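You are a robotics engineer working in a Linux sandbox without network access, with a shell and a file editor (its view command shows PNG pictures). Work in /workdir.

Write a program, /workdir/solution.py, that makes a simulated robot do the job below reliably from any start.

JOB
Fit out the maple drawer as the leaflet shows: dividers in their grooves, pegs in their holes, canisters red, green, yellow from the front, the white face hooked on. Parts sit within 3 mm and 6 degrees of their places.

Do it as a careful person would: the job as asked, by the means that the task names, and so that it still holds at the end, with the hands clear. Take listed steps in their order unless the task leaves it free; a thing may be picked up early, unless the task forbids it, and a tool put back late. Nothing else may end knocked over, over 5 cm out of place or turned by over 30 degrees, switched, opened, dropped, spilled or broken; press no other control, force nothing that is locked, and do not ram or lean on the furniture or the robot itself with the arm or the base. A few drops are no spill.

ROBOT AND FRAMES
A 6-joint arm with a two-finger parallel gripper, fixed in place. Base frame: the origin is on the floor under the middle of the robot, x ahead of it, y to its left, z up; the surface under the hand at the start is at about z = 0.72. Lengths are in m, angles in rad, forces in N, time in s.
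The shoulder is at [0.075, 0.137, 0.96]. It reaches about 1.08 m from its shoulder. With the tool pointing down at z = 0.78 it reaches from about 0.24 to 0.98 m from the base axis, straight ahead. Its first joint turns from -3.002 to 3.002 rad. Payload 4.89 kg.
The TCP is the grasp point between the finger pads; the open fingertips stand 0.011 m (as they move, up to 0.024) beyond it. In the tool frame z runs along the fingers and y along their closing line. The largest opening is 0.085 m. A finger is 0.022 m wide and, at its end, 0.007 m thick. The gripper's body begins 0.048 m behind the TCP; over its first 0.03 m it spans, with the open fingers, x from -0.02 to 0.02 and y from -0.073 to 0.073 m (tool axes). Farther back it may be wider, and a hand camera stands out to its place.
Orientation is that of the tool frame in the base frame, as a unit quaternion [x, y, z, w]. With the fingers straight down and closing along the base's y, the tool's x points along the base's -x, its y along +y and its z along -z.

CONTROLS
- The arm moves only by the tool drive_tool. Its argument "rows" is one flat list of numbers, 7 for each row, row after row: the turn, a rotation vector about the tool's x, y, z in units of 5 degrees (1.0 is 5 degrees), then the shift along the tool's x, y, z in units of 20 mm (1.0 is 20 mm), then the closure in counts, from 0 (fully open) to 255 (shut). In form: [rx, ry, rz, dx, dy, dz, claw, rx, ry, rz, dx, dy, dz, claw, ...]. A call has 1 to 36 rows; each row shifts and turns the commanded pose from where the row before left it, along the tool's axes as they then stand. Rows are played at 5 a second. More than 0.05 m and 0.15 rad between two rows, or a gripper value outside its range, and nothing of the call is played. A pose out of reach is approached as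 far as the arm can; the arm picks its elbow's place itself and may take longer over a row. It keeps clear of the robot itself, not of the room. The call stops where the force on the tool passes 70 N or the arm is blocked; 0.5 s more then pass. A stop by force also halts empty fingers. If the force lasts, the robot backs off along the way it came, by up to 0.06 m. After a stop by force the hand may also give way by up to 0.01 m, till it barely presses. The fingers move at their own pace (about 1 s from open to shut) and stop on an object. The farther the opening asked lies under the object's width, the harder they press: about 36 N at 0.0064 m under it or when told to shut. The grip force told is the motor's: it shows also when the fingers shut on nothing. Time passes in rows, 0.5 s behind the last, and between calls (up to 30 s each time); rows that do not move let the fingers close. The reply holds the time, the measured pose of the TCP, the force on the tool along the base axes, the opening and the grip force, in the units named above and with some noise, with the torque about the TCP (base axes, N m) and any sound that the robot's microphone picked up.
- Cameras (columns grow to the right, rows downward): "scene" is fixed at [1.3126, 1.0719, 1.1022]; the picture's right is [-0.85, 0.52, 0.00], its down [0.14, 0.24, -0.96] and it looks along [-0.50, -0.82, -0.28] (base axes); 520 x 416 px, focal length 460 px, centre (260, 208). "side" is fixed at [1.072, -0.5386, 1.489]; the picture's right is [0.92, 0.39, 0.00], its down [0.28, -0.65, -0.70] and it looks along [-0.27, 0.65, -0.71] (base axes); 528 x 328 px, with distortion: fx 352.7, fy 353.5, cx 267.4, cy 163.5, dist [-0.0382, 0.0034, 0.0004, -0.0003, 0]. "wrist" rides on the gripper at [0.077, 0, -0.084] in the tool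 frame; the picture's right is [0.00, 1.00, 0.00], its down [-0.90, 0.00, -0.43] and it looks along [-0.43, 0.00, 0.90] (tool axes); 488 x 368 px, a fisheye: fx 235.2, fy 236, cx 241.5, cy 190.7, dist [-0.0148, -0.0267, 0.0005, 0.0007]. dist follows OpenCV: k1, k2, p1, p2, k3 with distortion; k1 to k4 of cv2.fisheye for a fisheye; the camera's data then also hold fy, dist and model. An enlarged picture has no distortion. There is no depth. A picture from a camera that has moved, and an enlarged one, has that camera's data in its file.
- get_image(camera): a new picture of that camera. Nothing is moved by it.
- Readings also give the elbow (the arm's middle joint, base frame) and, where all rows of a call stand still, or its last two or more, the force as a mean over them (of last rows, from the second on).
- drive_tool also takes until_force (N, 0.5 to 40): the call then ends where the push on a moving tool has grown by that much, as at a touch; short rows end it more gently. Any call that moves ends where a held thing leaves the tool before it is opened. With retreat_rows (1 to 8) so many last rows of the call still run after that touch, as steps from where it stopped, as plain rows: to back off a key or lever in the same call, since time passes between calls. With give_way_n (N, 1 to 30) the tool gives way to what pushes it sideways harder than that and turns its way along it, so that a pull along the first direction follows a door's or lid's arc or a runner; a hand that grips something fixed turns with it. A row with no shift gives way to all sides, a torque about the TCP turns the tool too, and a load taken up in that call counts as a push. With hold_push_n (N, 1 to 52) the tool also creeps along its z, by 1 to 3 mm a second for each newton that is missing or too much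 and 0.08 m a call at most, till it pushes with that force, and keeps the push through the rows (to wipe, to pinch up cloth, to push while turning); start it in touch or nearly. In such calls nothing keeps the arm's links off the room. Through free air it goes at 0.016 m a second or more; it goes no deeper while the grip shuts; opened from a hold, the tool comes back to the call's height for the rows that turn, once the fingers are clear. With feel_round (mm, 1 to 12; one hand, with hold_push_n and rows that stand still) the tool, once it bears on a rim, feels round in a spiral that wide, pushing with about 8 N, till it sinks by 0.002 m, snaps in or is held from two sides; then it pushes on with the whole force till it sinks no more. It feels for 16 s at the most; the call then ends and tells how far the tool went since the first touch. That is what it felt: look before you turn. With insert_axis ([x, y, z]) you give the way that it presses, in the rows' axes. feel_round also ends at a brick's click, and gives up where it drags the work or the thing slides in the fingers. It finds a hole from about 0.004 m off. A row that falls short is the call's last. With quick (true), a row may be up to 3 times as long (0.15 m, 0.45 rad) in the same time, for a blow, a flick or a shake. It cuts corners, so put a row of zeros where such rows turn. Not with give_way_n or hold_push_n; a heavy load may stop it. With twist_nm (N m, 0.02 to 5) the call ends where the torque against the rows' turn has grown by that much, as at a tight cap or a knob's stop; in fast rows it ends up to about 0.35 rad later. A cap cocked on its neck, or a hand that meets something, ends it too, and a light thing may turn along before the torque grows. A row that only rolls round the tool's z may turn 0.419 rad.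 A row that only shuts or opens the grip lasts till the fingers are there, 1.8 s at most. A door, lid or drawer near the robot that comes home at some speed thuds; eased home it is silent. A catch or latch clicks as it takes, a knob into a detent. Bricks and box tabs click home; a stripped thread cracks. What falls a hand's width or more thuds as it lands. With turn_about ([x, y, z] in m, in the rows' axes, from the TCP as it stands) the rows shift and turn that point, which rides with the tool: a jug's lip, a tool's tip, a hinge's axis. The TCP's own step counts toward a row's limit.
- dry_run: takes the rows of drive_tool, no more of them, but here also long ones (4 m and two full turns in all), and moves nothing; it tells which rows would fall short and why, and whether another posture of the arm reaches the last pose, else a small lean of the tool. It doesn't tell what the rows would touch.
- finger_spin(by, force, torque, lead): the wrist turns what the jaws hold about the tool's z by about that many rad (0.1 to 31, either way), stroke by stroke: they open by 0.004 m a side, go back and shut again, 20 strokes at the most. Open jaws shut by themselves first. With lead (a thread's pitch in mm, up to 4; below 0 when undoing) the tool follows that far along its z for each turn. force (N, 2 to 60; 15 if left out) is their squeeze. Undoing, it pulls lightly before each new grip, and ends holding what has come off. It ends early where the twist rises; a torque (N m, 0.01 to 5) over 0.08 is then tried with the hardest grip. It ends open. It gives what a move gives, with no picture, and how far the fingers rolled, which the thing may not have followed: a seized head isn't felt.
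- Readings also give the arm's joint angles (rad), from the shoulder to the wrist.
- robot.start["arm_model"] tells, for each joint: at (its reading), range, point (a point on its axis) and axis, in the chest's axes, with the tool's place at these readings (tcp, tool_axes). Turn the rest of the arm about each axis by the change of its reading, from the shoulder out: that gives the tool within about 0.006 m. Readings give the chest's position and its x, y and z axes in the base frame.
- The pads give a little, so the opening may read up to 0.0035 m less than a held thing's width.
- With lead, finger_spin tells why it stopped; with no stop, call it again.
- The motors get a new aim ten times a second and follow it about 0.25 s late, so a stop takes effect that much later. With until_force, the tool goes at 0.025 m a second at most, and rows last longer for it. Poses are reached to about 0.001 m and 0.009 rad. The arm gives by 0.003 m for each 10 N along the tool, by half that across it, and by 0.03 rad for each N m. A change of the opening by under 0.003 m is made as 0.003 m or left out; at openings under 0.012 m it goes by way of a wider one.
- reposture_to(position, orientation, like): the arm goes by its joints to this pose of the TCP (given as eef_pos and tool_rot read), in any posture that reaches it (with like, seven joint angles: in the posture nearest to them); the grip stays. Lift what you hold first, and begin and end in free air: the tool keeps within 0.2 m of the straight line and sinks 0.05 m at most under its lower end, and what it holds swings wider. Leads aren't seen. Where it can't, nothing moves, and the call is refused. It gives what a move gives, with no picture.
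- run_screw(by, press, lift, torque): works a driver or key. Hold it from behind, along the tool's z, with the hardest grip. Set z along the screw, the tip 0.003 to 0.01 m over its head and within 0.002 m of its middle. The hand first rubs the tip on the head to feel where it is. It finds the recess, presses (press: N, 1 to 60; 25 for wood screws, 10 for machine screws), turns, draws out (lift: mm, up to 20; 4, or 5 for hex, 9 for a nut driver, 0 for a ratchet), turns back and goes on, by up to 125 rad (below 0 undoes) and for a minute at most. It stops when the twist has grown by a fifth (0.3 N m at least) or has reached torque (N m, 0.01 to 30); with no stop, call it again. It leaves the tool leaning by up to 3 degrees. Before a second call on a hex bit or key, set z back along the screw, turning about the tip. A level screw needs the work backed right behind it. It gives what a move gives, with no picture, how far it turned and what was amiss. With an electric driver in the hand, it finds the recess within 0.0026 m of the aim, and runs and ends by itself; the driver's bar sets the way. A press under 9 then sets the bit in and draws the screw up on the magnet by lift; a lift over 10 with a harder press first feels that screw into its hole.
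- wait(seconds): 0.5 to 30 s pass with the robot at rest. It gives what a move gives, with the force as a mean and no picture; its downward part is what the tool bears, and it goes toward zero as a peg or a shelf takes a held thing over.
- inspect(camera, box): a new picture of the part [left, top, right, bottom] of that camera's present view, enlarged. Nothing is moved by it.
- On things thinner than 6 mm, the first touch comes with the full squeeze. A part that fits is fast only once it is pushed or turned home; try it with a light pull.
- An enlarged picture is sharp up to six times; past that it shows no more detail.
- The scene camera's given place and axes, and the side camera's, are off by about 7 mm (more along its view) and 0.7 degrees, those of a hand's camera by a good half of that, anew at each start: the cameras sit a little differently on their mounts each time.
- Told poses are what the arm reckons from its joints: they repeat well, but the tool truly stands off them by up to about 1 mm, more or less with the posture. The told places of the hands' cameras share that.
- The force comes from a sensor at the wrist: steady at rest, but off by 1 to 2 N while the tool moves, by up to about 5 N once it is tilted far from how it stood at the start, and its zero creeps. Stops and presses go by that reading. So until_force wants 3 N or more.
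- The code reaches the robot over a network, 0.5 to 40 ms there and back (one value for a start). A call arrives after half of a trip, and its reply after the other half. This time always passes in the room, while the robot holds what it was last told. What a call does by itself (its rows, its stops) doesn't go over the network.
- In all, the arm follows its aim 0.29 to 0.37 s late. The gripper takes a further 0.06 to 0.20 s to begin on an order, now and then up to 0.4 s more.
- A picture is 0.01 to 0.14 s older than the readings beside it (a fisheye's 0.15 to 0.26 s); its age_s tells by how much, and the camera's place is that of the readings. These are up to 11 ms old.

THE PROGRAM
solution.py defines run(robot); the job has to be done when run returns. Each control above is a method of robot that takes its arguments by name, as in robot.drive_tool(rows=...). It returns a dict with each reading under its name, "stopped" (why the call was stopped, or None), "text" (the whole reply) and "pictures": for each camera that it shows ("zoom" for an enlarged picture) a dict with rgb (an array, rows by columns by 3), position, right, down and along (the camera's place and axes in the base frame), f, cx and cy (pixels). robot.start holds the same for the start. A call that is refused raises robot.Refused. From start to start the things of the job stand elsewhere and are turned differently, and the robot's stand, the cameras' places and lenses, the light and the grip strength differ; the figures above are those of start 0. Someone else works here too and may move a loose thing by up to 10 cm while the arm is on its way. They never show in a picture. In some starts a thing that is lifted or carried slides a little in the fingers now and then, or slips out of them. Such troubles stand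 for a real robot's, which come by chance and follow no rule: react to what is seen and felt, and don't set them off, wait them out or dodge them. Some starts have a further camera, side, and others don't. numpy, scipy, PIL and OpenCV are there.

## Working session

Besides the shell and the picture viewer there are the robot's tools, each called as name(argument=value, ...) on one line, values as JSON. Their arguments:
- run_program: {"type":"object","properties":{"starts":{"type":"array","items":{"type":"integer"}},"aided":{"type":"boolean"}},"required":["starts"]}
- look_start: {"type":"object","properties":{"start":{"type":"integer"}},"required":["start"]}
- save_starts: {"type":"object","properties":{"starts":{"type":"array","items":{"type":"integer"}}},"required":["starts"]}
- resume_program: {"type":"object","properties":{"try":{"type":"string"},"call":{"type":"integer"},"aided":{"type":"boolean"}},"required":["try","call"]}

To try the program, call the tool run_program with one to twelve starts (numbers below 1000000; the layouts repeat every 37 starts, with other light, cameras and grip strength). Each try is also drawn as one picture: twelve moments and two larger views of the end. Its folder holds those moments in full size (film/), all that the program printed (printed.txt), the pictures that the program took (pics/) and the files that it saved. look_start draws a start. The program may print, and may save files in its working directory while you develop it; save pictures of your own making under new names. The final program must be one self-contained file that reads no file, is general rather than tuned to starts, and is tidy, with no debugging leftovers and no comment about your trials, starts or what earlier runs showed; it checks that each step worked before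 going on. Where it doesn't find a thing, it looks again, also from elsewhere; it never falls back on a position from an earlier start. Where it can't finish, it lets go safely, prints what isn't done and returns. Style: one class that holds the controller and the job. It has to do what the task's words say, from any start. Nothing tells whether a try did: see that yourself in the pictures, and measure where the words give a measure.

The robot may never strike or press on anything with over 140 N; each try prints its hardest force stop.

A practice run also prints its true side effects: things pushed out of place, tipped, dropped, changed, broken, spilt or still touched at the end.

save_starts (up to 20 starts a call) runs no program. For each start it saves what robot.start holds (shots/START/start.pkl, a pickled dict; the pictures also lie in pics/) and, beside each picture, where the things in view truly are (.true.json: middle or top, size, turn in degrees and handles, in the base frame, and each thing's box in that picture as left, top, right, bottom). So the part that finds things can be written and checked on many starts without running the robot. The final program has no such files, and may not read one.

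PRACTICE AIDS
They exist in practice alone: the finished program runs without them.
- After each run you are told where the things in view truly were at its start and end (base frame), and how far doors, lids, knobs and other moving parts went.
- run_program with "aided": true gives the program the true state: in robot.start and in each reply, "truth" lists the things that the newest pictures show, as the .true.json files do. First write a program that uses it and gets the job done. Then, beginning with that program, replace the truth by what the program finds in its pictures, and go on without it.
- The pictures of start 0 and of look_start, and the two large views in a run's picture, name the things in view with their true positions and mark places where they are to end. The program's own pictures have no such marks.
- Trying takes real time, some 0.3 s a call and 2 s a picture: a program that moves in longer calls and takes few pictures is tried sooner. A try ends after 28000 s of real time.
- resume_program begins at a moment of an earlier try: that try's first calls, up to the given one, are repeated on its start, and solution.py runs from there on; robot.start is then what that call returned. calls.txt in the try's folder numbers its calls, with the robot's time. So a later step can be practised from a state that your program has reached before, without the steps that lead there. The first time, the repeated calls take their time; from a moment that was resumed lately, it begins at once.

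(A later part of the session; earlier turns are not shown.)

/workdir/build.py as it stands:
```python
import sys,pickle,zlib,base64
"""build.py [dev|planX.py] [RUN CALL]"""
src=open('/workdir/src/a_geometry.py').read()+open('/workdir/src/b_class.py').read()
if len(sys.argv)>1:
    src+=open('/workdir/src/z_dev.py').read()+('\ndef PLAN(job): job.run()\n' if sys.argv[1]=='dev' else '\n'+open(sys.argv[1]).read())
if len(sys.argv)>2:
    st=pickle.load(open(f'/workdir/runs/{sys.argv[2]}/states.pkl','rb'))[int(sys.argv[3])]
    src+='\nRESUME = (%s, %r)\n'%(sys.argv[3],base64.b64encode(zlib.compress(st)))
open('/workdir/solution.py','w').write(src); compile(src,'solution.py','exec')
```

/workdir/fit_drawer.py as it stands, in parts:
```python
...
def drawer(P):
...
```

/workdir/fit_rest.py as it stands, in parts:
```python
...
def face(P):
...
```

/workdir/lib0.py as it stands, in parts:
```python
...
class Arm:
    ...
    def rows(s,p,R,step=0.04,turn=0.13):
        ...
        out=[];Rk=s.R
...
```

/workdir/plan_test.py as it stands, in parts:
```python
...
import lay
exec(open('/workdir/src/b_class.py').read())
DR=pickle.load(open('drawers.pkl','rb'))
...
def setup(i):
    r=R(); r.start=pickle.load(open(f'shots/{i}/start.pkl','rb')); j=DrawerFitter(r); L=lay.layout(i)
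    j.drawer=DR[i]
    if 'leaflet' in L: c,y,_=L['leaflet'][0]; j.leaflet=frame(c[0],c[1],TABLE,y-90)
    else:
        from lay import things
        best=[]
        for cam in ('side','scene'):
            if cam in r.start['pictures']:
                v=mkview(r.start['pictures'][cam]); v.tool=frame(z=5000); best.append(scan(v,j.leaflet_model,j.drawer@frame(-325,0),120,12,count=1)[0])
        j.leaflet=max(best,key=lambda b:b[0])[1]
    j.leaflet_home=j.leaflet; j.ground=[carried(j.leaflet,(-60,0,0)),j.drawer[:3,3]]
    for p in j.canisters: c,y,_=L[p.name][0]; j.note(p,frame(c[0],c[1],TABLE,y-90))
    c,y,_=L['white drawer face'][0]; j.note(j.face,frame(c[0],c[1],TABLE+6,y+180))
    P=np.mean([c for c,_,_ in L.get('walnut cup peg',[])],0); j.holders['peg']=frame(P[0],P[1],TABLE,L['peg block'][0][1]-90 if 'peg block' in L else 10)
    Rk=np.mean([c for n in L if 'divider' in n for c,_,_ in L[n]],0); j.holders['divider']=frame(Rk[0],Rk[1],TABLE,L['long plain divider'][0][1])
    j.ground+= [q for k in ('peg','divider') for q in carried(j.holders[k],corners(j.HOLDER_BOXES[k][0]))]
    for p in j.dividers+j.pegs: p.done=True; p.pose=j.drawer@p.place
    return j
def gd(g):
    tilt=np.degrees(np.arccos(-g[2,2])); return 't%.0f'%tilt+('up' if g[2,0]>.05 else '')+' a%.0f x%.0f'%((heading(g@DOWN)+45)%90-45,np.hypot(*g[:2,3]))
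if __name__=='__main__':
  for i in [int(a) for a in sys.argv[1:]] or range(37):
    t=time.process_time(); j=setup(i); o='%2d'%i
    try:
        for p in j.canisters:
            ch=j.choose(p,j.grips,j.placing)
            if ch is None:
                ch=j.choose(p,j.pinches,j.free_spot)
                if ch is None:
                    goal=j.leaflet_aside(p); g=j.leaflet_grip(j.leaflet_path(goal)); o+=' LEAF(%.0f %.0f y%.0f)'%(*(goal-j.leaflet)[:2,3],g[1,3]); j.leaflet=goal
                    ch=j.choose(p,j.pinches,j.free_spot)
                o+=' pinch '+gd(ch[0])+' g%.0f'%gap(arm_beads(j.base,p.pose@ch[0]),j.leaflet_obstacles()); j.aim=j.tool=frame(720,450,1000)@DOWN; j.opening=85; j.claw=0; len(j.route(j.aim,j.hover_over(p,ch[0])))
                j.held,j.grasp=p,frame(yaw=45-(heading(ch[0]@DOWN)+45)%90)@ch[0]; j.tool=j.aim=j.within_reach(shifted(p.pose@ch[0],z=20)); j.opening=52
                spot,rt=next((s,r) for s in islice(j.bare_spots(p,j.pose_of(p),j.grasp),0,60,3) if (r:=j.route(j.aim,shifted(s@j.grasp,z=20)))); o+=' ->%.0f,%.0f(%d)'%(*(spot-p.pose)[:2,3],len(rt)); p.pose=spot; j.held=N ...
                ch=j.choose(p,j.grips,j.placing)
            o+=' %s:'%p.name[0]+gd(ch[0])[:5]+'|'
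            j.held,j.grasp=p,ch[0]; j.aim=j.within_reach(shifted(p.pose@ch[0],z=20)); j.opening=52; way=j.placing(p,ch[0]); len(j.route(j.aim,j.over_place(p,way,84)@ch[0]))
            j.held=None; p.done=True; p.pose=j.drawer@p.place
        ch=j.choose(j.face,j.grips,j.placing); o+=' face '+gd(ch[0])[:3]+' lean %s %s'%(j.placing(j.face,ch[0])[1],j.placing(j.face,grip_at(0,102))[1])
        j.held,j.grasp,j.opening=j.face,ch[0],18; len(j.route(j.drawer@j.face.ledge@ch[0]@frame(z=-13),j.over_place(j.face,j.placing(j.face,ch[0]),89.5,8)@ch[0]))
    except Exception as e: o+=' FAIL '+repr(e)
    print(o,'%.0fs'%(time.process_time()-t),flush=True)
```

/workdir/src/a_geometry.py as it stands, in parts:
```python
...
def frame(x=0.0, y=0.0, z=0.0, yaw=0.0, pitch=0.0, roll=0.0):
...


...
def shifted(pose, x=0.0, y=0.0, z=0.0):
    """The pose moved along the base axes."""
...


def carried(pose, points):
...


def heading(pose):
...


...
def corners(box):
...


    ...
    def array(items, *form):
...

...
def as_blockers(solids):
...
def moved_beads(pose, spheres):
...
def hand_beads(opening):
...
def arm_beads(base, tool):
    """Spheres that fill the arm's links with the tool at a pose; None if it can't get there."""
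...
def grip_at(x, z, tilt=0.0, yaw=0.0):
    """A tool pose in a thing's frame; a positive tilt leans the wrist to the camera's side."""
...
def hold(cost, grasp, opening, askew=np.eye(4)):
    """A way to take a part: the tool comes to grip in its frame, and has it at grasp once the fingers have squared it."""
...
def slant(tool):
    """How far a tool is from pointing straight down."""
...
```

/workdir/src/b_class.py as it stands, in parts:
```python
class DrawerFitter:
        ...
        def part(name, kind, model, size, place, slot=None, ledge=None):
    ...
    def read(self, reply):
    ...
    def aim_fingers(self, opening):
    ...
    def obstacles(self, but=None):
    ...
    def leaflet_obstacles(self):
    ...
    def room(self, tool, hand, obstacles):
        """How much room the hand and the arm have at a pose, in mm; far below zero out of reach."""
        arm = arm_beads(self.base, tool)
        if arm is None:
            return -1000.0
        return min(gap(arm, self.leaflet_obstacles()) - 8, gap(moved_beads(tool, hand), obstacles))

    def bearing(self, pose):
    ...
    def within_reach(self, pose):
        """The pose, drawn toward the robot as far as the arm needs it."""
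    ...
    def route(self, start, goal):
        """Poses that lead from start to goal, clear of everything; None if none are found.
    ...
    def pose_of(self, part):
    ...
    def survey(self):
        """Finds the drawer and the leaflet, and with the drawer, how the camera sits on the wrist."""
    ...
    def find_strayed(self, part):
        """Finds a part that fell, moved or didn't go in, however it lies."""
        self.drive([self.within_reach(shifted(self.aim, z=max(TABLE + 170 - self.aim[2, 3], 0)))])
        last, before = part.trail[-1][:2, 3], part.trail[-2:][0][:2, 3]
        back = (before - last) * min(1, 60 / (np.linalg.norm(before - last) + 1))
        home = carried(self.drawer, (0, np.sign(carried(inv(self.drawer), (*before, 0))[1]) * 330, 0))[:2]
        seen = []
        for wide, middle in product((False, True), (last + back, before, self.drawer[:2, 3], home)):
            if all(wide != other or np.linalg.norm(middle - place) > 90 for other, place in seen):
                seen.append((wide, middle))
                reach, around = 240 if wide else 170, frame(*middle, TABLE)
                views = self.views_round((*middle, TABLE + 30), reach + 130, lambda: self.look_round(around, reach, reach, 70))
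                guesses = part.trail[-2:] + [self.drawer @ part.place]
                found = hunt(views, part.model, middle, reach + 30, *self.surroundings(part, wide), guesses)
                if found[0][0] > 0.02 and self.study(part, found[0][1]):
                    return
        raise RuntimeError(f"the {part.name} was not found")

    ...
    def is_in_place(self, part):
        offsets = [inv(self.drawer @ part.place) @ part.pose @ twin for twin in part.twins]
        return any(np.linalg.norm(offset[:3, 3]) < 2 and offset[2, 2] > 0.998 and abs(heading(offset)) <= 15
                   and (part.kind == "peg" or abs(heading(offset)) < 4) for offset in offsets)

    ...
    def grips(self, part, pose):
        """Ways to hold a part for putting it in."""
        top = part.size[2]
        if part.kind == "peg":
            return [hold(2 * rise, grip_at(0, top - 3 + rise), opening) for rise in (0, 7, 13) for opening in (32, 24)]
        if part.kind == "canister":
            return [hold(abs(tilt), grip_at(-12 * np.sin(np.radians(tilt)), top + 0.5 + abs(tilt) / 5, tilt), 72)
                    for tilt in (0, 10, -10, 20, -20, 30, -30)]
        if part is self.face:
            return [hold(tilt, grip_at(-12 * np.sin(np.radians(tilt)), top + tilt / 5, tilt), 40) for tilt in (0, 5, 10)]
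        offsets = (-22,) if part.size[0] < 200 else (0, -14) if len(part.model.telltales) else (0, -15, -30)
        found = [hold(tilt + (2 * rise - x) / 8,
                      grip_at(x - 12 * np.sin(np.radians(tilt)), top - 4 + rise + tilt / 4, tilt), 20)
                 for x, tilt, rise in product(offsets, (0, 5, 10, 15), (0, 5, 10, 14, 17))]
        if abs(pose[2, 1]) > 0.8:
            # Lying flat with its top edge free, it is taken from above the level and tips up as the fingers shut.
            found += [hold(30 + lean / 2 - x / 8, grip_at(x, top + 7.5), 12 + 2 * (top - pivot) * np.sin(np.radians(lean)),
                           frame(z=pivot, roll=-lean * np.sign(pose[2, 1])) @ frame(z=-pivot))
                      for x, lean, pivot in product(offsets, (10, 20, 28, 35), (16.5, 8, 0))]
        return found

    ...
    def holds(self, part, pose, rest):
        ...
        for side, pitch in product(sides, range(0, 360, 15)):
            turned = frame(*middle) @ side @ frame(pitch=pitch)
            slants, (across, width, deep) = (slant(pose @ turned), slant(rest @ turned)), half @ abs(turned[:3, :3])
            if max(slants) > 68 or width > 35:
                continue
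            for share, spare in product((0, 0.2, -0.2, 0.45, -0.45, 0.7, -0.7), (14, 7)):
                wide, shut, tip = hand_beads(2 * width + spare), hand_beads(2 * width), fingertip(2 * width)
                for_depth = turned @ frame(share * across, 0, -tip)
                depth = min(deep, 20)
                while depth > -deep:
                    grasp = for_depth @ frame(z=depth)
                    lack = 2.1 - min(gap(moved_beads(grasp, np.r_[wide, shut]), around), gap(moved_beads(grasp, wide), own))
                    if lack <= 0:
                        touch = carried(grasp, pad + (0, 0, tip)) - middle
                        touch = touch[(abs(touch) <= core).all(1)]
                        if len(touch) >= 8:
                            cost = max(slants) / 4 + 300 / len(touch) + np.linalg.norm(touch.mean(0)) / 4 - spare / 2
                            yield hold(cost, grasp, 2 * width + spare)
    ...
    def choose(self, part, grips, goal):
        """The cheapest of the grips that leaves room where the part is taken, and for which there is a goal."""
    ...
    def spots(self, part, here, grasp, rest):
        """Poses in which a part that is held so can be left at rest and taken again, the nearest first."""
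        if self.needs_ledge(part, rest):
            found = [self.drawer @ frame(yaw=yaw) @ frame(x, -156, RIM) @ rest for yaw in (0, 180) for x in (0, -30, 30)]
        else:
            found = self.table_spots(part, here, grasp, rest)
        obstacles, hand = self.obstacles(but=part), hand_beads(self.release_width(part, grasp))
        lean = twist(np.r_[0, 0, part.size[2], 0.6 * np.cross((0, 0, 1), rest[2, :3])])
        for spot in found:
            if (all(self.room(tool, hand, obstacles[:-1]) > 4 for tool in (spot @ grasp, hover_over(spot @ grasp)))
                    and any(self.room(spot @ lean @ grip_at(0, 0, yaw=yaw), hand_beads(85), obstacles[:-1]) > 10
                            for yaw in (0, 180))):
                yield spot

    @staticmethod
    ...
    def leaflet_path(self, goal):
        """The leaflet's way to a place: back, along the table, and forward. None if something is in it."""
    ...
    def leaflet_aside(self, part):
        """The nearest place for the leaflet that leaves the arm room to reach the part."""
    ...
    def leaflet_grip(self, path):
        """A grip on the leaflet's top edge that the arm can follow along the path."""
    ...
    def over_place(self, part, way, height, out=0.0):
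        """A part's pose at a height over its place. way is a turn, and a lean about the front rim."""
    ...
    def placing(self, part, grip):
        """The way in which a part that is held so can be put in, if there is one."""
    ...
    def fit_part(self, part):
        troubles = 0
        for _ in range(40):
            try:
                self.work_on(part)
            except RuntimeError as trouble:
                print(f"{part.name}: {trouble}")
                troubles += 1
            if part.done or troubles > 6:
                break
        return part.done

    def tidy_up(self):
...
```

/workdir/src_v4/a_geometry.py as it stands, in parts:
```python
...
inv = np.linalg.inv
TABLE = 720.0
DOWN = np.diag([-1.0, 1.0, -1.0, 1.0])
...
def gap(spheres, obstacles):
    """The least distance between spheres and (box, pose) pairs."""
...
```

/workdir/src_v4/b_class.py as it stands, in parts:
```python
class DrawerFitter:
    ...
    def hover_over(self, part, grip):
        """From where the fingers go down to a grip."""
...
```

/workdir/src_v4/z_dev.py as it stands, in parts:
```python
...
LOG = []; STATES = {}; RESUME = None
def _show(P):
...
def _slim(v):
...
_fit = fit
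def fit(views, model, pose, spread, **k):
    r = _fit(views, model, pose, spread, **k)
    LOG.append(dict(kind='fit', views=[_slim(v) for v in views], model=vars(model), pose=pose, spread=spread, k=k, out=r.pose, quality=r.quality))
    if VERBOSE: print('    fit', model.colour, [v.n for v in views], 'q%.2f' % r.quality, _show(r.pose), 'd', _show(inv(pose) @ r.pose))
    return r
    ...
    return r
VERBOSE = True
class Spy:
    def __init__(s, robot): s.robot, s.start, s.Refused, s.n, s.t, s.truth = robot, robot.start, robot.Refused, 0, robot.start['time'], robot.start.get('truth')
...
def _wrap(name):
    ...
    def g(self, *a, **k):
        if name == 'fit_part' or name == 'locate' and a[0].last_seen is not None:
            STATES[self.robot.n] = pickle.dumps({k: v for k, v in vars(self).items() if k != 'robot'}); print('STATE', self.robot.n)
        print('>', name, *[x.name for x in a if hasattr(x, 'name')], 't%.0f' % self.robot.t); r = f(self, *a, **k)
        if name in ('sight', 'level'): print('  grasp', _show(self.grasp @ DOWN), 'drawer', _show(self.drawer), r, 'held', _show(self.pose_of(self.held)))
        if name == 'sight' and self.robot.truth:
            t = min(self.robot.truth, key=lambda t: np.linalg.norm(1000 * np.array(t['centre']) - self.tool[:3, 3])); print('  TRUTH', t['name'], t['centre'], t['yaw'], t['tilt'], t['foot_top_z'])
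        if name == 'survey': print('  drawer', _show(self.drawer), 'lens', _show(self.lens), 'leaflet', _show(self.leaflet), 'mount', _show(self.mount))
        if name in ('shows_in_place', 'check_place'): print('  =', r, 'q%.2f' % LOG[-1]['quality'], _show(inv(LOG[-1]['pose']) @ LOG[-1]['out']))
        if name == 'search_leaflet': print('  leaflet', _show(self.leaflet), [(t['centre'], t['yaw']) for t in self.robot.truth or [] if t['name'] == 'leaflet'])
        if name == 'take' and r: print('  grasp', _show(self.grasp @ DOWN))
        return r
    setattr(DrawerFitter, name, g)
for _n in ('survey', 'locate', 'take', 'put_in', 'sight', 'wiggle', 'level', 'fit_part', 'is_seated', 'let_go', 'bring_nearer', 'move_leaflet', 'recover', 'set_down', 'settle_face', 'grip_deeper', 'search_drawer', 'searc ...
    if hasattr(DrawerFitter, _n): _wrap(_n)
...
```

```bash
cd /workdir && python3 - <<'E'
s=open('src/b_class.py').read()
def rep(a,b,n=1):
    global s
    assert s.count(a)==n,(a,s.count(a)); s=s.replace(a,b)
rep('''        return min(gap(arm, self.leaflet_obstacles()) - 8, gap(moved_beads(tool, hand), obstacles))
''','''        low = arm[arm[:, 2] - arm[:, 3] < TABLE + 140] + (0, 0, 0, 12)
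        return min(gap(arm, self.leaflet_obstacles()) - 8, gap(np.r_[moved_beads(tool, hand), low], obstacles))
''')
rep('''        home = carried(self.drawer, (0, np.sign(carried(inv(self.drawer), (*before, 0))[1]) * 330, 0))[:2]
''','')
rep('''(last + back, before, self.drawer[:2, 3], home)):''','''(last + back, before, self.drawer[:2, 3], part.trail[0][:2, 3])):''')
rep(''' > 0.998 and abs(heading(offset)) <= 15
''',''' > 0.998
''')
rep('''            found += [hold(30 + lean / 2 - x / 8, grip_at(x, top + 7.5), 12 + 2 * (top - pivot) * np.sin(np.radians(lean)),
''','''            found += [hold(30 + abs(lean - 28) / 2 - x / 8 - pivot / 4, grip_at(x, top + 7.5),
                           16 + 2 * (top - pivot) * np.sin(np.radians(lean)),
''')
rep('''                depth = min(deep, 20)
''','''                depth = min(deep + 4, 20)
''')
rep('''            if (all(self.room(tool, hand, obstacles[:-1]) > 4 for tool in (spot @ grasp, hover_over(spot @ grasp)))
                    and any(self.room(spot @ lean @ grip_at(0, 0, yaw=yaw), hand_beads(85), obstacles[:-1]) > 10
                            for yaw in (0, 180))):
                yield spot
''','''            again = [shifted(spot @ lean @ grip_at(0, 0, yaw=yaw), z=15) for yaw in (0, 180)]
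            if (all(self.room(tool, hand, obstacles) > 1 for tool in (spot @ grasp, hover_over(spot @ grasp)))
                    and any(self.room(tool, hand_beads(85), obstacles) > 4 for tool in again)):
                yield spot
''')
rep('''                troubles += 1
''','''                troubles += 1
                if self.held and self.rest is None and troubles % 3 == 0:
                    self.rest = frame()
''')
open('src/b_class.py','w').write(s)

s=open('src/z_dev.py').read()
rep('''    r = _fit(views, model, pose, spread, **k)
''','''    k = {**dict(zip(('reaches', 'blockers', 'pivot'), a)), **k}
    r = _fit(views, model, pose, spread, **k)
    if QUIET: return r
''')
rep('def fit(views, model, pose, spread, **k):','def fit(views, model, pose, spread, *a, **k):')
rep('VERBOSE = True\n','''VERBOSE = True; QUIET = False
_hunt, _rwu = hunt, right_way_up
def hunt(views, model, *a):
    global QUIET; QUIET = True; t = time.process_time(); r = _hunt(views, model, *a); QUIET = False
    LOG.append(dict(kind='hunt', views=[_slim(v) for v in views], model=vars(model), args=a, out=r[0][1], all=r, k={'blockers': as_blockers(a[2] + a[3])}))
    print('  hunt', [v.n for v in views], [round(s, 2) for s, _ in r[:4]], _show(r[0][1]), '%.0fs' % (time.process_time() - t)); return r
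def right_way_up(views, model, pose, blockers):
    global QUIET; QUIET = True; r = _rwu(views, model, pose, blockers); QUIET = False
    LOG.append(dict(kind='flip', views=[_slim(v) for v in views], model=vars(model), pose=pose, out=r.pose, quality=r.quality, k={'blockers': blockers}))
    print('  flip q%.2f' % r.quality, _show(r.pose)); return r
''')
rep('''        if name == 'fit_part' or name == 'locate' and a[0].last_seen is not None:
''','''        if name in ('fit_part', 'find_strayed', 'rearrange'):
''')
rep("for k, v in vars(self).items() if k != 'robot'}","for k, v in vars(self).items() if k not in ('robot', 'play')}")
rep('''        if name == 'take' and r: print('  grasp', _show(self.grasp @ DOWN))
''','''        if name == 'take': print('  took' if self.held else '  not taken', 'cost %.0f open %.0f slant %.0f' % (a[1].cost, a[1].opening, slant(a[1].pose @ a[1].grip)), 'grip', _show(a[1].grip @ DOWN), 'rest', a[2:] and _show(a[2]))
        if name == 'set_down': print('  left', _show(a[0].trail[-1]))
        if name in ('study', 'set_down') and self.robot.truth:
            P = a[0].pose if a[0].pose is not None else a[1] if name == 'study' else a[0].trail[-1]; c = carried(P, np.mean(a[0].body, 0))
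            ts = [t for t in self.robot.truth if a[0].name.split()[-1] in t['name'] or a[0].kind in t['name']]; ts = [t for t in ts if 'block' not in t['name'] and 'rack' not in t['name'] and 'rest' not in t['name']]
            if ts:
                t = min(ts, key=lambda t: np.linalg.norm(1000 * np.array(t['centre']) - c))
                print('  CHECK', a[0].name, r, 'rel', np.round(carried(inv(self.drawer), c)), 'tilt %.0f' % np.degrees(np.arccos(np.clip(P[2, 2], -1, 1))), '|', t['name'], 'err', np.round(c - 1000 * np.array(t['centre']), 1), 'tilt', t['tilt'])
''')
rep("'bring_nearer', 'move_leaflet', 'recover',","'rearrange', 'move_leaflet', 'find_strayed', 'study',")
open('src/z_dev.py','w').write(s)

s=open('plan_test.py').read()
a=s.index("if __name__")
s=s[:a]+'''if __name__=='__main__':
  for i in [int(a) for a in sys.argv[1:]] or range(37):
    t=time.process_time(); j=setup(i); o='%2d'%i; fs=partial(j.free_spot,rest=frame())
    try:
        for p in j.canisters:
            ch=j.choose(p,j.grips,j.placing)
            if ch is None:
                ch=j.choose(p,j.pinches,fs)
                if ch is None:
                    goal=j.leaflet_aside(p); g=j.leaflet_grip(j.leaflet_path(goal)); o+=' LEAF(%.0f %.0f y%.0f)'%(*(goal-j.leaflet)[:2,3],g[1,3]); j.leaflet=goal
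                    ch=j.choose(p,j.pinches,fs)
                p.pose=ch.pose; o+=' pinch '+gd(ch.grip)+' g%.0f'%gap(arm_beads(j.base,p.pose@ch.grip),j.leaflet_obstacles()); j.aim=j.tool=frame(720,450,1000)@DOWN; j.opening=85; j.claw=0; len(j.route(j.aim,hover_over(p.pose@ch.grip)))
                j.held,j.grasp=p,ch.grasp; j.tool=j.aim=j.within_reach(shifted(p.pose@ch.grip,z=20)); j.opening=52
                spot,rt=next((s,r) for s in islice(j.spots(p,j.pose_of(p),j.grasp,frame()),0,60,3) if (r:=j.route(j.aim,shifted(s@j.grasp,z=20)))); o+=' ->%.0f,%.0f(%d)'%(*(spot-p.pose)[:2,3],len(rt)); p.pose=spot; j.held=None
                ch=j.choose(p,j.grips,j.placing)
            p.pose=ch.pose; o+=' %s:'%p.name[0]+gd(ch.grip)[:5]+'|'
            j.held,j.grasp=p,ch.grasp; j.aim=j.within_reach(shifted(p.pose@ch.grip,z=20)); j.opening=52; way=j.placing(p,ch.grasp); len(j.route(j.aim,j.over_place(p,way,84)@ch.grasp))
            j.held=None; p.done=True; p.pose=j.drawer@p.place
        ch=j.choose(j.face,j.grips,j.placing); g=ch.grasp; o+=' face '+gd(g)[:3]+' lean %s %s'%(j.placing(j.face,g)[1],j.placing(j.face,grip_at(0,102))[1])
        j.held,j.grasp,j.opening=j.face,g,18; len(j.route(j.drawer@j.face.ledge@g@frame(z=-13),j.over_place(j.face,j.placing(j.face,g),89.5,8)@g))
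    except Exception as e: o+=' FAIL '+repr(e)
    print(o,'%.0fs'%(time.process_time()-t),flush=True)
'''
s=s.replace("j.ground=[carried(j.leaflet,(-60,0,0)),j.drawer[:3,3]]","j.ground=[carried(j.leaflet,(-60,0,0)),*carried(j.drawer,corners(j.DRAWER_BOXES[1]))]")
open('plan_test.py','w').write(s)
E
cat > planD.py <<'E'
KINDS = KINDS_PLACEHOLDER
def PLAN(job):
    play = job.play; todo = {}
    def dropping(rows, **o):
        p = job.held
        if p and p.name in todo and not o and job.rest is None:
            moving = [i for i, r in enumerate(rows) if any(abs(v) > 1e-3 for v in r[:6])]
            if todo[p.name] < len(moving):
                i = moving[todo.pop(p.name)]; job.aim_fingers(job.opening + 14); job.held = None
                play(rows[:i] + [[*r[:6], job.claw] for r in rows[i:i + 4]] + [[0] * 6 + [job.claw]] * 2)
                job.aim, job.readings = job.tool, 0; p.trail.append(job.tool @ inv(job.grasp)); p.pose = None
                raise RuntimeError('DROPPED')
            todo[p.name] -= len(moving)
        return play(rows, **o)
    job.play = dropping
    job.survey()
    rnd = np.random.default_rng(int(job.drawer[0, 3] * 1000) % 100000)
    if not RESUME:
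        for p in job.parts:
            if rnd.random() < KINDS.get(p.kind, 0): todo[p.name] = int(rnd.integers(1, 12))
    print(' todo', todo)
    for p in job.parts:
        if not p.done and not job.fit_part(p):
            print('FAILED', p.name)
            if job.held: break
        if not todo and not job.held and not RESUME: break
    job.tidy_up()
E
time python3 plan_test.py
```

```text
 0 r:t20 a| g:t0 a0| LEAF(0 -360 y0) pinch t43up a-24 x8 g78 ->-253,0(2) y:t0 a0| face t0  lean 4 4 2s
 1 r:t30 a| g:t0 a0| LEAF(0 -280 y0) pinch t43 a12 x15 g85 ->-259,18(2) y:t0 a0| face t0  lean 0 0 2s
 2 r:t10 a| g:t0 a0| pinch t35 a0 x0 g13 ->-143,-3(2) y:t0 a0| face t0  lean 10 10 1s
 3 r:t10 a| g:t0 a0| LEAF(0 -360 y0) pinch t43 a0 x8 g85 ->-178,-18(2) y:t0 a0| face t0  lean 6 6 2s
 4 r:t0 a0| g:t0 a0| pinch t43 a24 x15 g17 ->-157,-29(2) y:t0 a0| face t0  lean 0 0 1s
 5 r:t0 a0| g:t0 a0| y:t20 a| face t0  lean 0 0 1s
 6 r:t0 a0| g:t0 a0| pinch t35 a0 x15 g30 ->-166,73(3) y:t0 a0| face t0  lean 0 0 1s
 7 r:t0 a0| g:t0 a0| y:t10 a| face t0  lean 0 0 1s
 8 r:t10 a| g:t0 a0| LEAF(0 -280 y0) pinch t35 a0 x0 g25 ->-215,6(2) y:t0 a0| face t0  lean 0 0 2s
 9 pinch t35 a0 x0 g37 ->-178,-603(3) r:t0 a0| g:t0 a0| LEAF(0 -320 y0) pinch t43 a0 x8 g66 ->-195,-41(2) y:t0 a0| face t0  lean 2 2 2s
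10 r:t10 a| g:t0 a0| pinch t35 a12 x15 g15 ->-143,-12(2) y:t0 a0| face t0  lean 8 8 1s
11 r:t20 a| g:t0 a0| LEAF(0 -280 y0) pinch t43 a24 x0 g54 ->-191,0(2) y:t0 a0| face t0  lean 10 10 2s
12 r:t0 a0| g:t0 a0| y:t10 a| face t0  lean 0 0 1s
13 pinch t15 a0 x0 g36 ->-243,-21(3) r:t0 a0| g:t0 a0| LEAF(0 -320 y0) pinch t43 a12 x0 g74 ->-211,22(2) y:t0 a0| face t0  lean 2 4 2s
14 r:t10 a| g:t0 a0| LEAF(-30 -240 y0) pinch t35 a-24 x0 g28 ->-172,-3(2) y:t0 a0| face t0  lean 0 0 2s
15 r:t10 a| g:t0 a0| LEAF(0 -280 y0) pinch t43 a12 x0 g67 ->-201,-7(2) y:t0 a0| face t0  lean 0 0 2s
16 r:t20 a| g:t0 a0| LEAF(-30 -280 y0) pinch t43 a24 x8 g42 ->-240,0(2) y:t0 a0| face t0  lean 0 0 2s
17 r:t0 a0| g:t0 a0| y:t20 a| face t0  lean 0 0 1s
18 r:t0 a0| g:t0 a0| y:t10 a| face t0  lean 0 0 1s
19 r:t10 a| g:t0 a0| LEAF(0 -200 y0) pinch t43 a0 x0 g47 ->-178,-15(2) y:t0 a0| face t0  lean 8 8 1s
20 r:t10 a| g:t0 a0| pinch t43 a0 x15 g14 ->-135,-51(2) y:t0 a0| face t0  lean 2 2 1s
21 r:t0 a0| g:t0 a0| y:t30 a| face t0  lean 0 0 1s
22 r:t10 a| g:t0 a0| pinch t35 a0 x15 g17 ->-149,2(2) y:t0 a0| face t0  lean 2 2 1s
23 r:t0 a0| g:t0 a0| y:t30 a| face t0  lean 4 4 1s
24 r:t0 a0| g:t0 a0| y:t20 a| face t0  lean 0 0 1s
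25 r:t0 a0| g:t0 a0| pinch t35 a12 x0 g16 ->-117,-17(2) y:t0 a0| face t0  lean 0 0 1s
26 r:t0 a0| g:t0 a0| pinch t15 a0 x0 g71 ->-52,-3(2) y:t0 a0| face t0  lean 0 0 1s
27 r:t30 a| g:t0 a0| pinch t43 a12 x8 g13 ->-489,3(3) y:t0 a0| face t0  lean 0 0 5s
28 r:t0 a0| g:t0 a0| pinch t35 a0 x15 g45 ->-276,0(2) y:t0 a0| face t0  lean 0 0 1s
29 r:t0 a0| g:t0 a0| pinch t35 a12 x0 g23 ->-116,-34(2) y:t0 a0| face t0  lean 2 2 1s
30 r:t10 a| g:t0 a0| pinch t25 a-24 x0 g23 ->-134,-4(2) y:t0 a0| face t0  lean 0 0 1s
31 r:t10 a| g:t0 a0| y:t30 a| face t0  lean 0 0 1s
32 r:t10 a| g:t0 a0| pinch t43 a0 x0 g13 ->-179,0(2) y:t0 a0| face t0  lean 0 0 1s
33 r:t0 a0| g:t0 a0| y:t20 a| face t0  lean 0 0 1s
34 r:t10 a| g:t0 a0| LEAF(-80 -320 y0) pinch t43 a-24 x8 g30 ->-216,-6(2) y:t0 a0| face t0  lean 8 10 2s
35 r:t0 a0| g:t0 a0| y:t10 a| face t0  lean 0 0 1s
36 r:t20 a| g:t0 a0| LEAF(0 -360 y0) pinch t43 a-24 x0 g58 ->-215,-10(3) y:t0 a0| face t0  lean 6 6 2s
real	0m50.026s
user	0m48.858s
sys	0m1.316s
```

```bash
cd /workdir && cat > mkD.sh <<'E'
#!/bin/bash
# mkD.sh "{'divider':.6}" [RUN CALL]
sed "s/KINDS_PLACEHOLDER/$1/" planD.py > /tmp/planD.py; python3 build.py /tmp/planD.py $2 $3
E
chmod +x mkD.sh && ./mkD.sh "{'divider':.7}"
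```

```text
(no output)
```

run_program(starts=[0,1,2,3,4,5], aided=true)

```text
start 0: the program ran to its end; ended at 158 s after 96 calls; force stops 0; side effects: none; picture: runs/022_start0/film.png
truly, at the start (base frame, m): long notched divider middle [0.879, -0.083, 0.748], turned 100.0 degrees; long plain divider middle [0.872, -0.043, 0.748], turned 100.0 degrees; long plain divider middle [0.886, -0.122, 0.748], turned 100.0 degrees; short notched divider middle [0.9, -0.201, 0.748], turned 100.0 degrees; short notched divider middle [0.893, -0.161, 0.748], turned 100.0 degrees; walnut cup peg middle [0.712, -0.188, 0.759], turned 81.0 degrees; walnut cup peg middle [0.665, -0.181, 0.759], turned 81.0 degrees; walnut cup peg middle [0.721, -0.134, 0.759], turned 81.0 degrees; walnut cup peg middle [0.673, -0.126, 0.759], turned 81.0 degrees; walnut cup peg middle [0.729, -0.08, 0.759], turned 81.0 degrees; walnut cup peg middle [0.682, -0.072, 0.759], turned 81.0 degrees; red canister middle [0.799, 0.6, 0.754], turned 86.0 degrees; green canister middle [0.691, 0.625, 0.754], turned 79.0 degrees; yellow canister middle [0.906, 0.64, 0.754], turned 80.0 degrees; white drawer face middle [0.73, 0.5, 0.771], turned 177.0 degrees; leaflet middle [0.501, 0.19, 0.853], turned 87.0 degrees
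truly, at the end (base frame, m): long notched divider middle [0.816, 0.137, 0.75], turned 90.0 degrees; long plain divider middle [0.839, 0.025, 0.742], turned 95.0 degrees; long plain divider middle [0.886, -0.122, 0.748], turned 100.0 degrees; short notched divider middle [0.9, -0.201, 0.748], turned 100.0 degrees; short notched divider middle [0.893, -0.161, 0.748], turned 100.0 degrees; walnut cup peg middle [0.712, -0.188, 0.759], turned 81.0 degrees; walnut cup peg middle [0.665, -0.181, 0.759], turned 81.0 degrees; walnut cup peg middle [0.721, -0.134, 0.759], turned 81.0 degrees; walnut cup peg middle [0.673, -0.126, 0.759], turned 81.0 degrees; walnut cup peg middle [0.729, -0.08, 0.759], turned 81.0 degrees; walnut cup peg middle [0.682, -0.072, 0.759], turned 81.0 degrees; red canister middle [0.799, 0.6, 0.754], turned 86.0 degrees; green canister middle [0.691, 0.625, 0.754], turned 79.0 degrees; yellow canister middle [0.906, 0.64, 0.754], turned 80.0 degrees; white drawer face middle [0.73, 0.5, 0.771], turned 177.0 degrees; divider rack middle [0.886, -0.122, 0.73], turned 100.0 degrees
long notched divider: DROPPED
first plain divider: DROPPED
Traceback (most recent call last):
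ValueError: need at least one array to concatenate

END t158 real 301 done x--------------

start 1: the program ran to its end; ended at 108 s after 67 calls; force stops 0; side effects: none; picture: runs/022_start1/film.png
truly, at the start (base frame, m): long notched divider middle [0.855, -0.022, 0.748], turned 91.0 degrees; long plain divider middle [0.855, 0.018, 0.748], turned 91.0 degrees; long plain divider middle [0.856, -0.062, 0.748], turned 91.0 degrees; short notched divider middle [0.858, -0.142, 0.748], turned 91.0 degrees; short notched divider middle [0.857, -0.102, 0.748], turned 91.0 degrees; walnut cup peg middle [0.696, -0.185, 0.759], turned 89.0 degrees; walnut cup peg middle [0.648, -0.184, 0.759], turned 89.0 degrees; walnut cup peg middle [0.696, -0.13, 0.759], turned 89.0 degrees; walnut cup peg middle [0.648, -0.129, 0.759], turned 89.0 degrees; walnut cup peg middle [0.697, -0.075, 0.759], turned 89.0 degrees; walnut cup peg middle [0.649, -0.074, 0.759], turned 89.0 degrees; red canister middle [0.769, 0.64, 0.754], turned 71.0 degrees; green canister middle [0.639, 0.636, 0.754], turned 85.0 degrees; yellow canister middle [0.915, 0.622, 0.754], turned 3.0 degrees; white drawer face middle [0.75, 0.513, 0.771], turned 171.0 degrees; leaflet middle [0.458, 0.15, 0.853], turned 92.0 degrees
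truly, at the end (base frame, m): long notched divider middle [0.765, 0.137, 0.75], turned 90.0 degrees; long plain divider middle [0.763, 0.174, 0.767], turned -180.0 degrees; long plain divider middle [0.856, -0.062, 0.748], turned 91.0 degrees; short notched divider middle [0.858, -0.142, 0.748], turned 91.0 degrees; short notched divider middle [0.857, -0.102, 0.748], turned 91.0 degrees; walnut cup peg middle [0.696, -0.185, 0.759], turned 89.0 degrees; walnut cup peg middle [0.648, -0.184, 0.759], turned 89.0 degrees; walnut cup peg middle [0.696, -0.13, 0.759], turned 89.0 degrees; walnut cup peg middle [0.648, -0.129, 0.759], turned 89.0 degrees; walnut cup peg middle [0.697, -0.075, 0.759], turned 89.0 degrees; walnut cup peg middle [0.649, -0.074, 0.759], turned 89.0 degrees; red canister middle [0.769, 0.64, 0.754], turned 71.0 degrees; green canister middle [0.639, 0.636, 0.754], turned 85.0 degrees; yellow canister middle [0.915, 0.622, 0.754], turned 3.0 degrees; white drawer face middle [0.75, 0.513, 0.771], turned 171.0 degrees; maple drawer box middle [0.765, 0.23, 0.759], turned 90.0 degrees
first plain divider: DROPPED
Traceback (most recent call last):
ValueError: need at least one array to concatenate

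END t108 real 219 done x--------------

start 2: the program ran to its end; ended at 154 s after 96 calls; force stops 0; side effects: none; picture: runs/022_start2/film.png
truly, at the start (base frame, m): long notched divider middle [0.906, -0.167, 0.748], turned 101.0 degrees; long plain divider middle [0.898, -0.128, 0.748], turned 101.0 degrees; long plain divider middle [0.914, -0.206, 0.748], turned 101.0 degrees; short notched divider middle [0.93, -0.284, 0.748], turned 101.0 degrees; short notched divider middle [0.922, -0.245, 0.748], turned 101.0 degrees; walnut cup peg middle [0.744, -0.342, 0.759], turned 77.0 degrees; walnut cup peg middle [0.697, -0.332, 0.759], turned 77.0 degrees; walnut cup peg middle [0.756, -0.289, 0.759], turned 77.0 degrees; walnut cup peg middle [0.709, -0.278, 0.759], turned 77.0 degrees; walnut cup peg middle [0.768, -0.235, 0.759], turned 77.0 degrees; walnut cup peg middle [0.721, -0.225, 0.759], turned 77.0 degrees; red canister middle [0.874, 0.489, 0.754], turned 94.0 degrees; green canister middle [0.777, 0.444, 0.754], turned 111.0 degrees; yellow canister middle [0.964, 0.437, 0.754], turned 104.0 degrees; white drawer face middle [0.831, 0.328, 0.771], turned -173.0 degrees; leaflet middle [0.566, 0.035, 0.853], turned 92.0 degrees
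truly, at the end (base frame, m): long notched divider middle [0.865, -0.013, 0.75], turned 90.0 degrees; long plain divider middle [0.855, 0.015, 0.769], turned -180.0 degrees; long plain divider middle [0.914, -0.206, 0.748], turned 101.0 degrees; short notched divider middle [0.93, -0.284, 0.748], turned 101.0 degrees; short notched divider middle [0.922, -0.245, 0.748], turned 101.0 degrees; walnut cup peg middle [0.744, -0.342, 0.759], turned 77.0 degrees; walnut cup peg middle [0.697, -0.332, 0.759], turned 77.0 degrees; walnut cup peg middle [0.756, -0.289, 0.759], turned 77.0 degrees; walnut cup peg middle [0.709, -0.278, 0.759], turned 77.0 degrees; walnut cup peg middle [0.768, -0.235, 0.759], turned 77.0 degrees; walnut cup peg middle [0.721, -0.225, 0.759], turned 77.0 degrees; red canister middle [0.874, 0.489, 0.754], turned 94.0 degrees; green canister middle [0.777, 0.444, 0.754], turned 111.0 degrees; yellow canister middle [0.964, 0.437, 0.754], turned 104.0 degrees; white drawer face middle [0.831, 0.328, 0.771], turned -173.0 degrees; maple drawer box middle [0.865, 0.08, 0.759], turned 90.0 degrees
long notched divider: DROPPED
first plain divider: DROPPED
Traceback (most recent call last):
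ValueError: need at least one array to concatenate

END t154 real 327 done x--------------

start 3: the program ran to its end; ended at 106 s after 67 calls; force stops 0; side effects: none; picture: runs/022_start3/film.png
truly, at the start (base frame, m): long notched divider middle [0.93, -0.176, 0.748], turned 96.0 degrees; long plain divider middle [0.926, -0.136, 0.748], turned 96.0 degrees; long plain divider middle [0.934, -0.216, 0.748], turned 96.0 degrees; short notched divider middle [0.943, -0.295, 0.748], turned 96.0 degrees; short notched divider middle [0.939, -0.255, 0.748], turned 96.0 degrees; walnut cup peg middle [0.701, -0.285, 0.759], turned 70.0 degrees; walnut cup peg middle [0.656, -0.269, 0.759], turned 70.0 degrees; walnut cup peg middle [0.72, -0.234, 0.759], turned 70.0 degrees; walnut cup peg middle [0.675, -0.217, 0.759], turned 70.0 degrees; walnut cup peg middle [0.739, -0.182, 0.759], turned 70.0 degrees; walnut cup peg middle [0.694, -0.165, 0.759], turned 70.0 degrees; red canister middle [0.867, 0.468, 0.754], turned 79.0 degrees; green canister middle [0.69, 0.49, 0.754], turned 107.0 degrees; yellow canister middle [0.997, 0.457, 0.754], turned -92.0 degrees; white drawer face middle [0.848, 0.315, 0.771], turned 173.0 degrees; leaflet middle [0.523, 0.167, 0.853], turned 87.0 degrees
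truly, at the end (base frame, m): long notched divider middle [0.865, -0.012, 0.75], turned 90.0 degrees; long plain divider middle [0.854, -0.035, 0.787], turned 93.0 degrees; long plain divider middle [0.934, -0.216, 0.748], turned 96.0 degrees; short notched divider middle [0.943, -0.295, 0.748], turned 96.0 degrees; short notched divider middle [0.939, -0.255, 0.748], turned 96.0 degrees; walnut cup peg middle [0.701, -0.285, 0.759], turned 70.0 degrees; walnut cup peg middle [0.656, -0.269, 0.759], turned 70.0 degrees; walnut cup peg middle [0.72, -0.234, 0.759], turned 70.0 degrees; walnut cup peg middle [0.675, -0.217, 0.759], turned 70.0 degrees; walnut cup peg middle [0.739, -0.182, 0.759], turned 70.0 degrees; walnut cup peg middle [0.694, -0.165, 0.759], turned 70.0 degrees; red canister middle [0.867, 0.468, 0.754], turned 79.0 degrees; green canister middle [0.69, 0.49, 0.754], turned 107.0 degrees; yellow canister middle [0.997, 0.457, 0.754], turned -92.0 degrees; white drawer face middle [0.848, 0.315, 0.771], turned 173.0 degrees; maple drawer box middle [0.865, 0.08, 0.759], turned 90.0 degrees
first plain divider: DROPPED
Traceback (most recent call last):
ValueError: need at least one array to concatenate

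END t106 real 232 done x--------------

start 4: the program ran to its end; ended at 97 s after 61 calls; force stops 0; side effects: none; picture: runs/022_start4/film.png
truly, at the start (base frame, m): long notched divider middle [0.807, -0.09, 0.748], turned 79.0 degrees; long plain divider middle [0.815, -0.051, 0.748], turned 79.0 degrees; long plain divider middle [0.8, -0.13, 0.748], turned 79.0 degrees; short notched divider middle [0.785, -0.208, 0.748], turned 79.0 degrees; short notched divider middle [0.792, -0.169, 0.748], turned 79.0 degrees; walnut cup peg middle [0.643, -0.165, 0.759], turned 117.0 degrees; walnut cup peg middle [0.6, -0.187, 0.759], turned 117.0 degrees; walnut cup peg middle [0.618, -0.116, 0.759], turned 117.0 degrees; walnut cup peg middle [0.575, -0.138, 0.759], turned 117.0 degrees; walnut cup peg middle [0.593, -0.067, 0.759], turned 117.0 degrees; walnut cup peg middle [0.55, -0.089, 0.759], turned 117.0 degrees; red canister middle [0.767, 0.571, 0.754], turned 123.0 degrees; green canister middle [0.626, 0.599, 0.754], turned 101.0 degrees; yellow canister middle [0.898, 0.594, 0.754], turned 94.0 degrees; white drawer face middle [0.75, 0.457, 0.771], turned -170.0 degrees; leaflet middle [0.431, 0.24, 0.853], turned 86.0 degrees
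truly, at the end (base frame, m): long notched divider middle [0.765, 0.087, 0.75], turned 90.0 degrees; long plain divider middle [0.815, -0.051, 0.748], turned 79.0 degrees; long plain divider middle [0.8, -0.13, 0.748], turned 79.0 degrees; short notched divider middle [0.785, -0.209, 0.748], turned 79.0 degrees; short notched divider middle [0.792, -0.17, 0.748], turned 79.0 degrees; walnut cup peg middle [0.643, -0.165, 0.759], turned 117.0 degrees; walnut cup peg middle [0.6, -0.187, 0.759], turned 117.0 degrees; walnut cup peg middle [0.618, -0.116, 0.759], turned 117.0 degrees; walnut cup peg middle [0.575, -0.138, 0.759], turned 117.0 degrees; walnut cup peg middle [0.593, -0.067, 0.759], turned 117.0 degrees; walnut cup peg middle [0.55, -0.089, 0.759], turned 117.0 degrees; red canister middle [0.767, 0.571, 0.754], turned 123.0 degrees; green canister middle [0.626, 0.599, 0.754], turned 101.0 degrees; yellow canister middle [0.898, 0.594, 0.754], turned 94.0 degrees; white drawer face middle [0.75, 0.457, 0.771], turned -170.0 degrees; divider rack middle [0.8, -0.13, 0.73], turned 79.0 degrees
first plain divider: DROPPED
Traceback (most recent call last):
ValueError: need at least one array to concatenate

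END t97 real 209 done x--------------

start 5: the program ran to its end; ended at 105 s after 66 calls; force stops 0; side effects: none; picture: runs/022_start5/film.png
truly, at the start (base frame, m): long notched divider middle [0.818, -0.219, 0.748], turned 106.0 degrees; long plain divider middle [0.807, -0.18, 0.748], turned 106.0 degrees; long plain divider middle [0.829, -0.257, 0.748], turned 106.0 degrees; short notched divider middle [0.851, -0.334, 0.748], turned 106.0 degrees; short notched divider middle [0.84, -0.296, 0.748], turned 106.0 degrees; walnut cup peg middle [0.669, -0.301, 0.759], turned 96.0 degrees; walnut cup peg middle [0.622, -0.306, 0.759], turned 96.0 degrees; walnut cup peg middle [0.664, -0.246, 0.759], turned 96.0 degrees; walnut cup peg middle [0.616, -0.251, 0.759], turned 96.0 degrees; walnut cup peg middle [0.659, -0.192, 0.759], turned 96.0 degrees; walnut cup peg middle [0.611, -0.196, 0.759], turned 96.0 degrees; red canister middle [0.768, 0.434, 0.754], turned 88.0 degrees; green canister middle [0.637, 0.474, 0.754], turned 150.0 degrees; yellow canister middle [0.897, 0.454, 0.754], turned 151.0 degrees; white drawer face middle [0.728, 0.343, 0.771], turned 174.0 degrees; white tube bulb middle [0.645, -0.56, 0.775], turned 90.0 degrees
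truly, at the end (base frame, m): long notched divider middle [0.766, -0.013, 0.75], turned 90.0 degrees; long plain divider middle [0.765, -0.075, 0.82], turned 90.0 degrees; long plain divider middle [0.829, -0.257, 0.748], turned 106.0 degrees; short notched divider middle [0.851, -0.334, 0.748], turned 106.0 degrees; short notched divider middle [0.84, -0.295, 0.748], turned 106.0 degrees; walnut cup peg middle [0.669, -0.301, 0.759], turned 96.0 degrees; walnut cup peg middle [0.622, -0.306, 0.759], turned 96.0 degrees; walnut cup peg middle [0.664, -0.246, 0.759], turned 96.0 degrees; walnut cup peg middle [0.616, -0.251, 0.759], turned 96.0 degrees; walnut cup peg middle [0.659, -0.192, 0.759], turned 96.0 degrees; walnut cup peg middle [0.611, -0.196, 0.759], turned 96.0 degrees; red canister middle [0.768, 0.434, 0.754], turned 88.0 degrees; green canister middle [0.637, 0.474, 0.754], turned 150.0 degrees; yellow canister middle [0.897, 0.454, 0.754], turned 151.0 degrees; white drawer face middle [0.728, 0.343, 0.771], turned 174.0 degrees; maple drawer box middle [0.765, 0.08, 0.759], turned 90.0 degrees
first plain divider: DROPPED
Traceback (most recent call last):
ValueError: need at least one array to concatenate

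END t105 real 226 done x--------------
```

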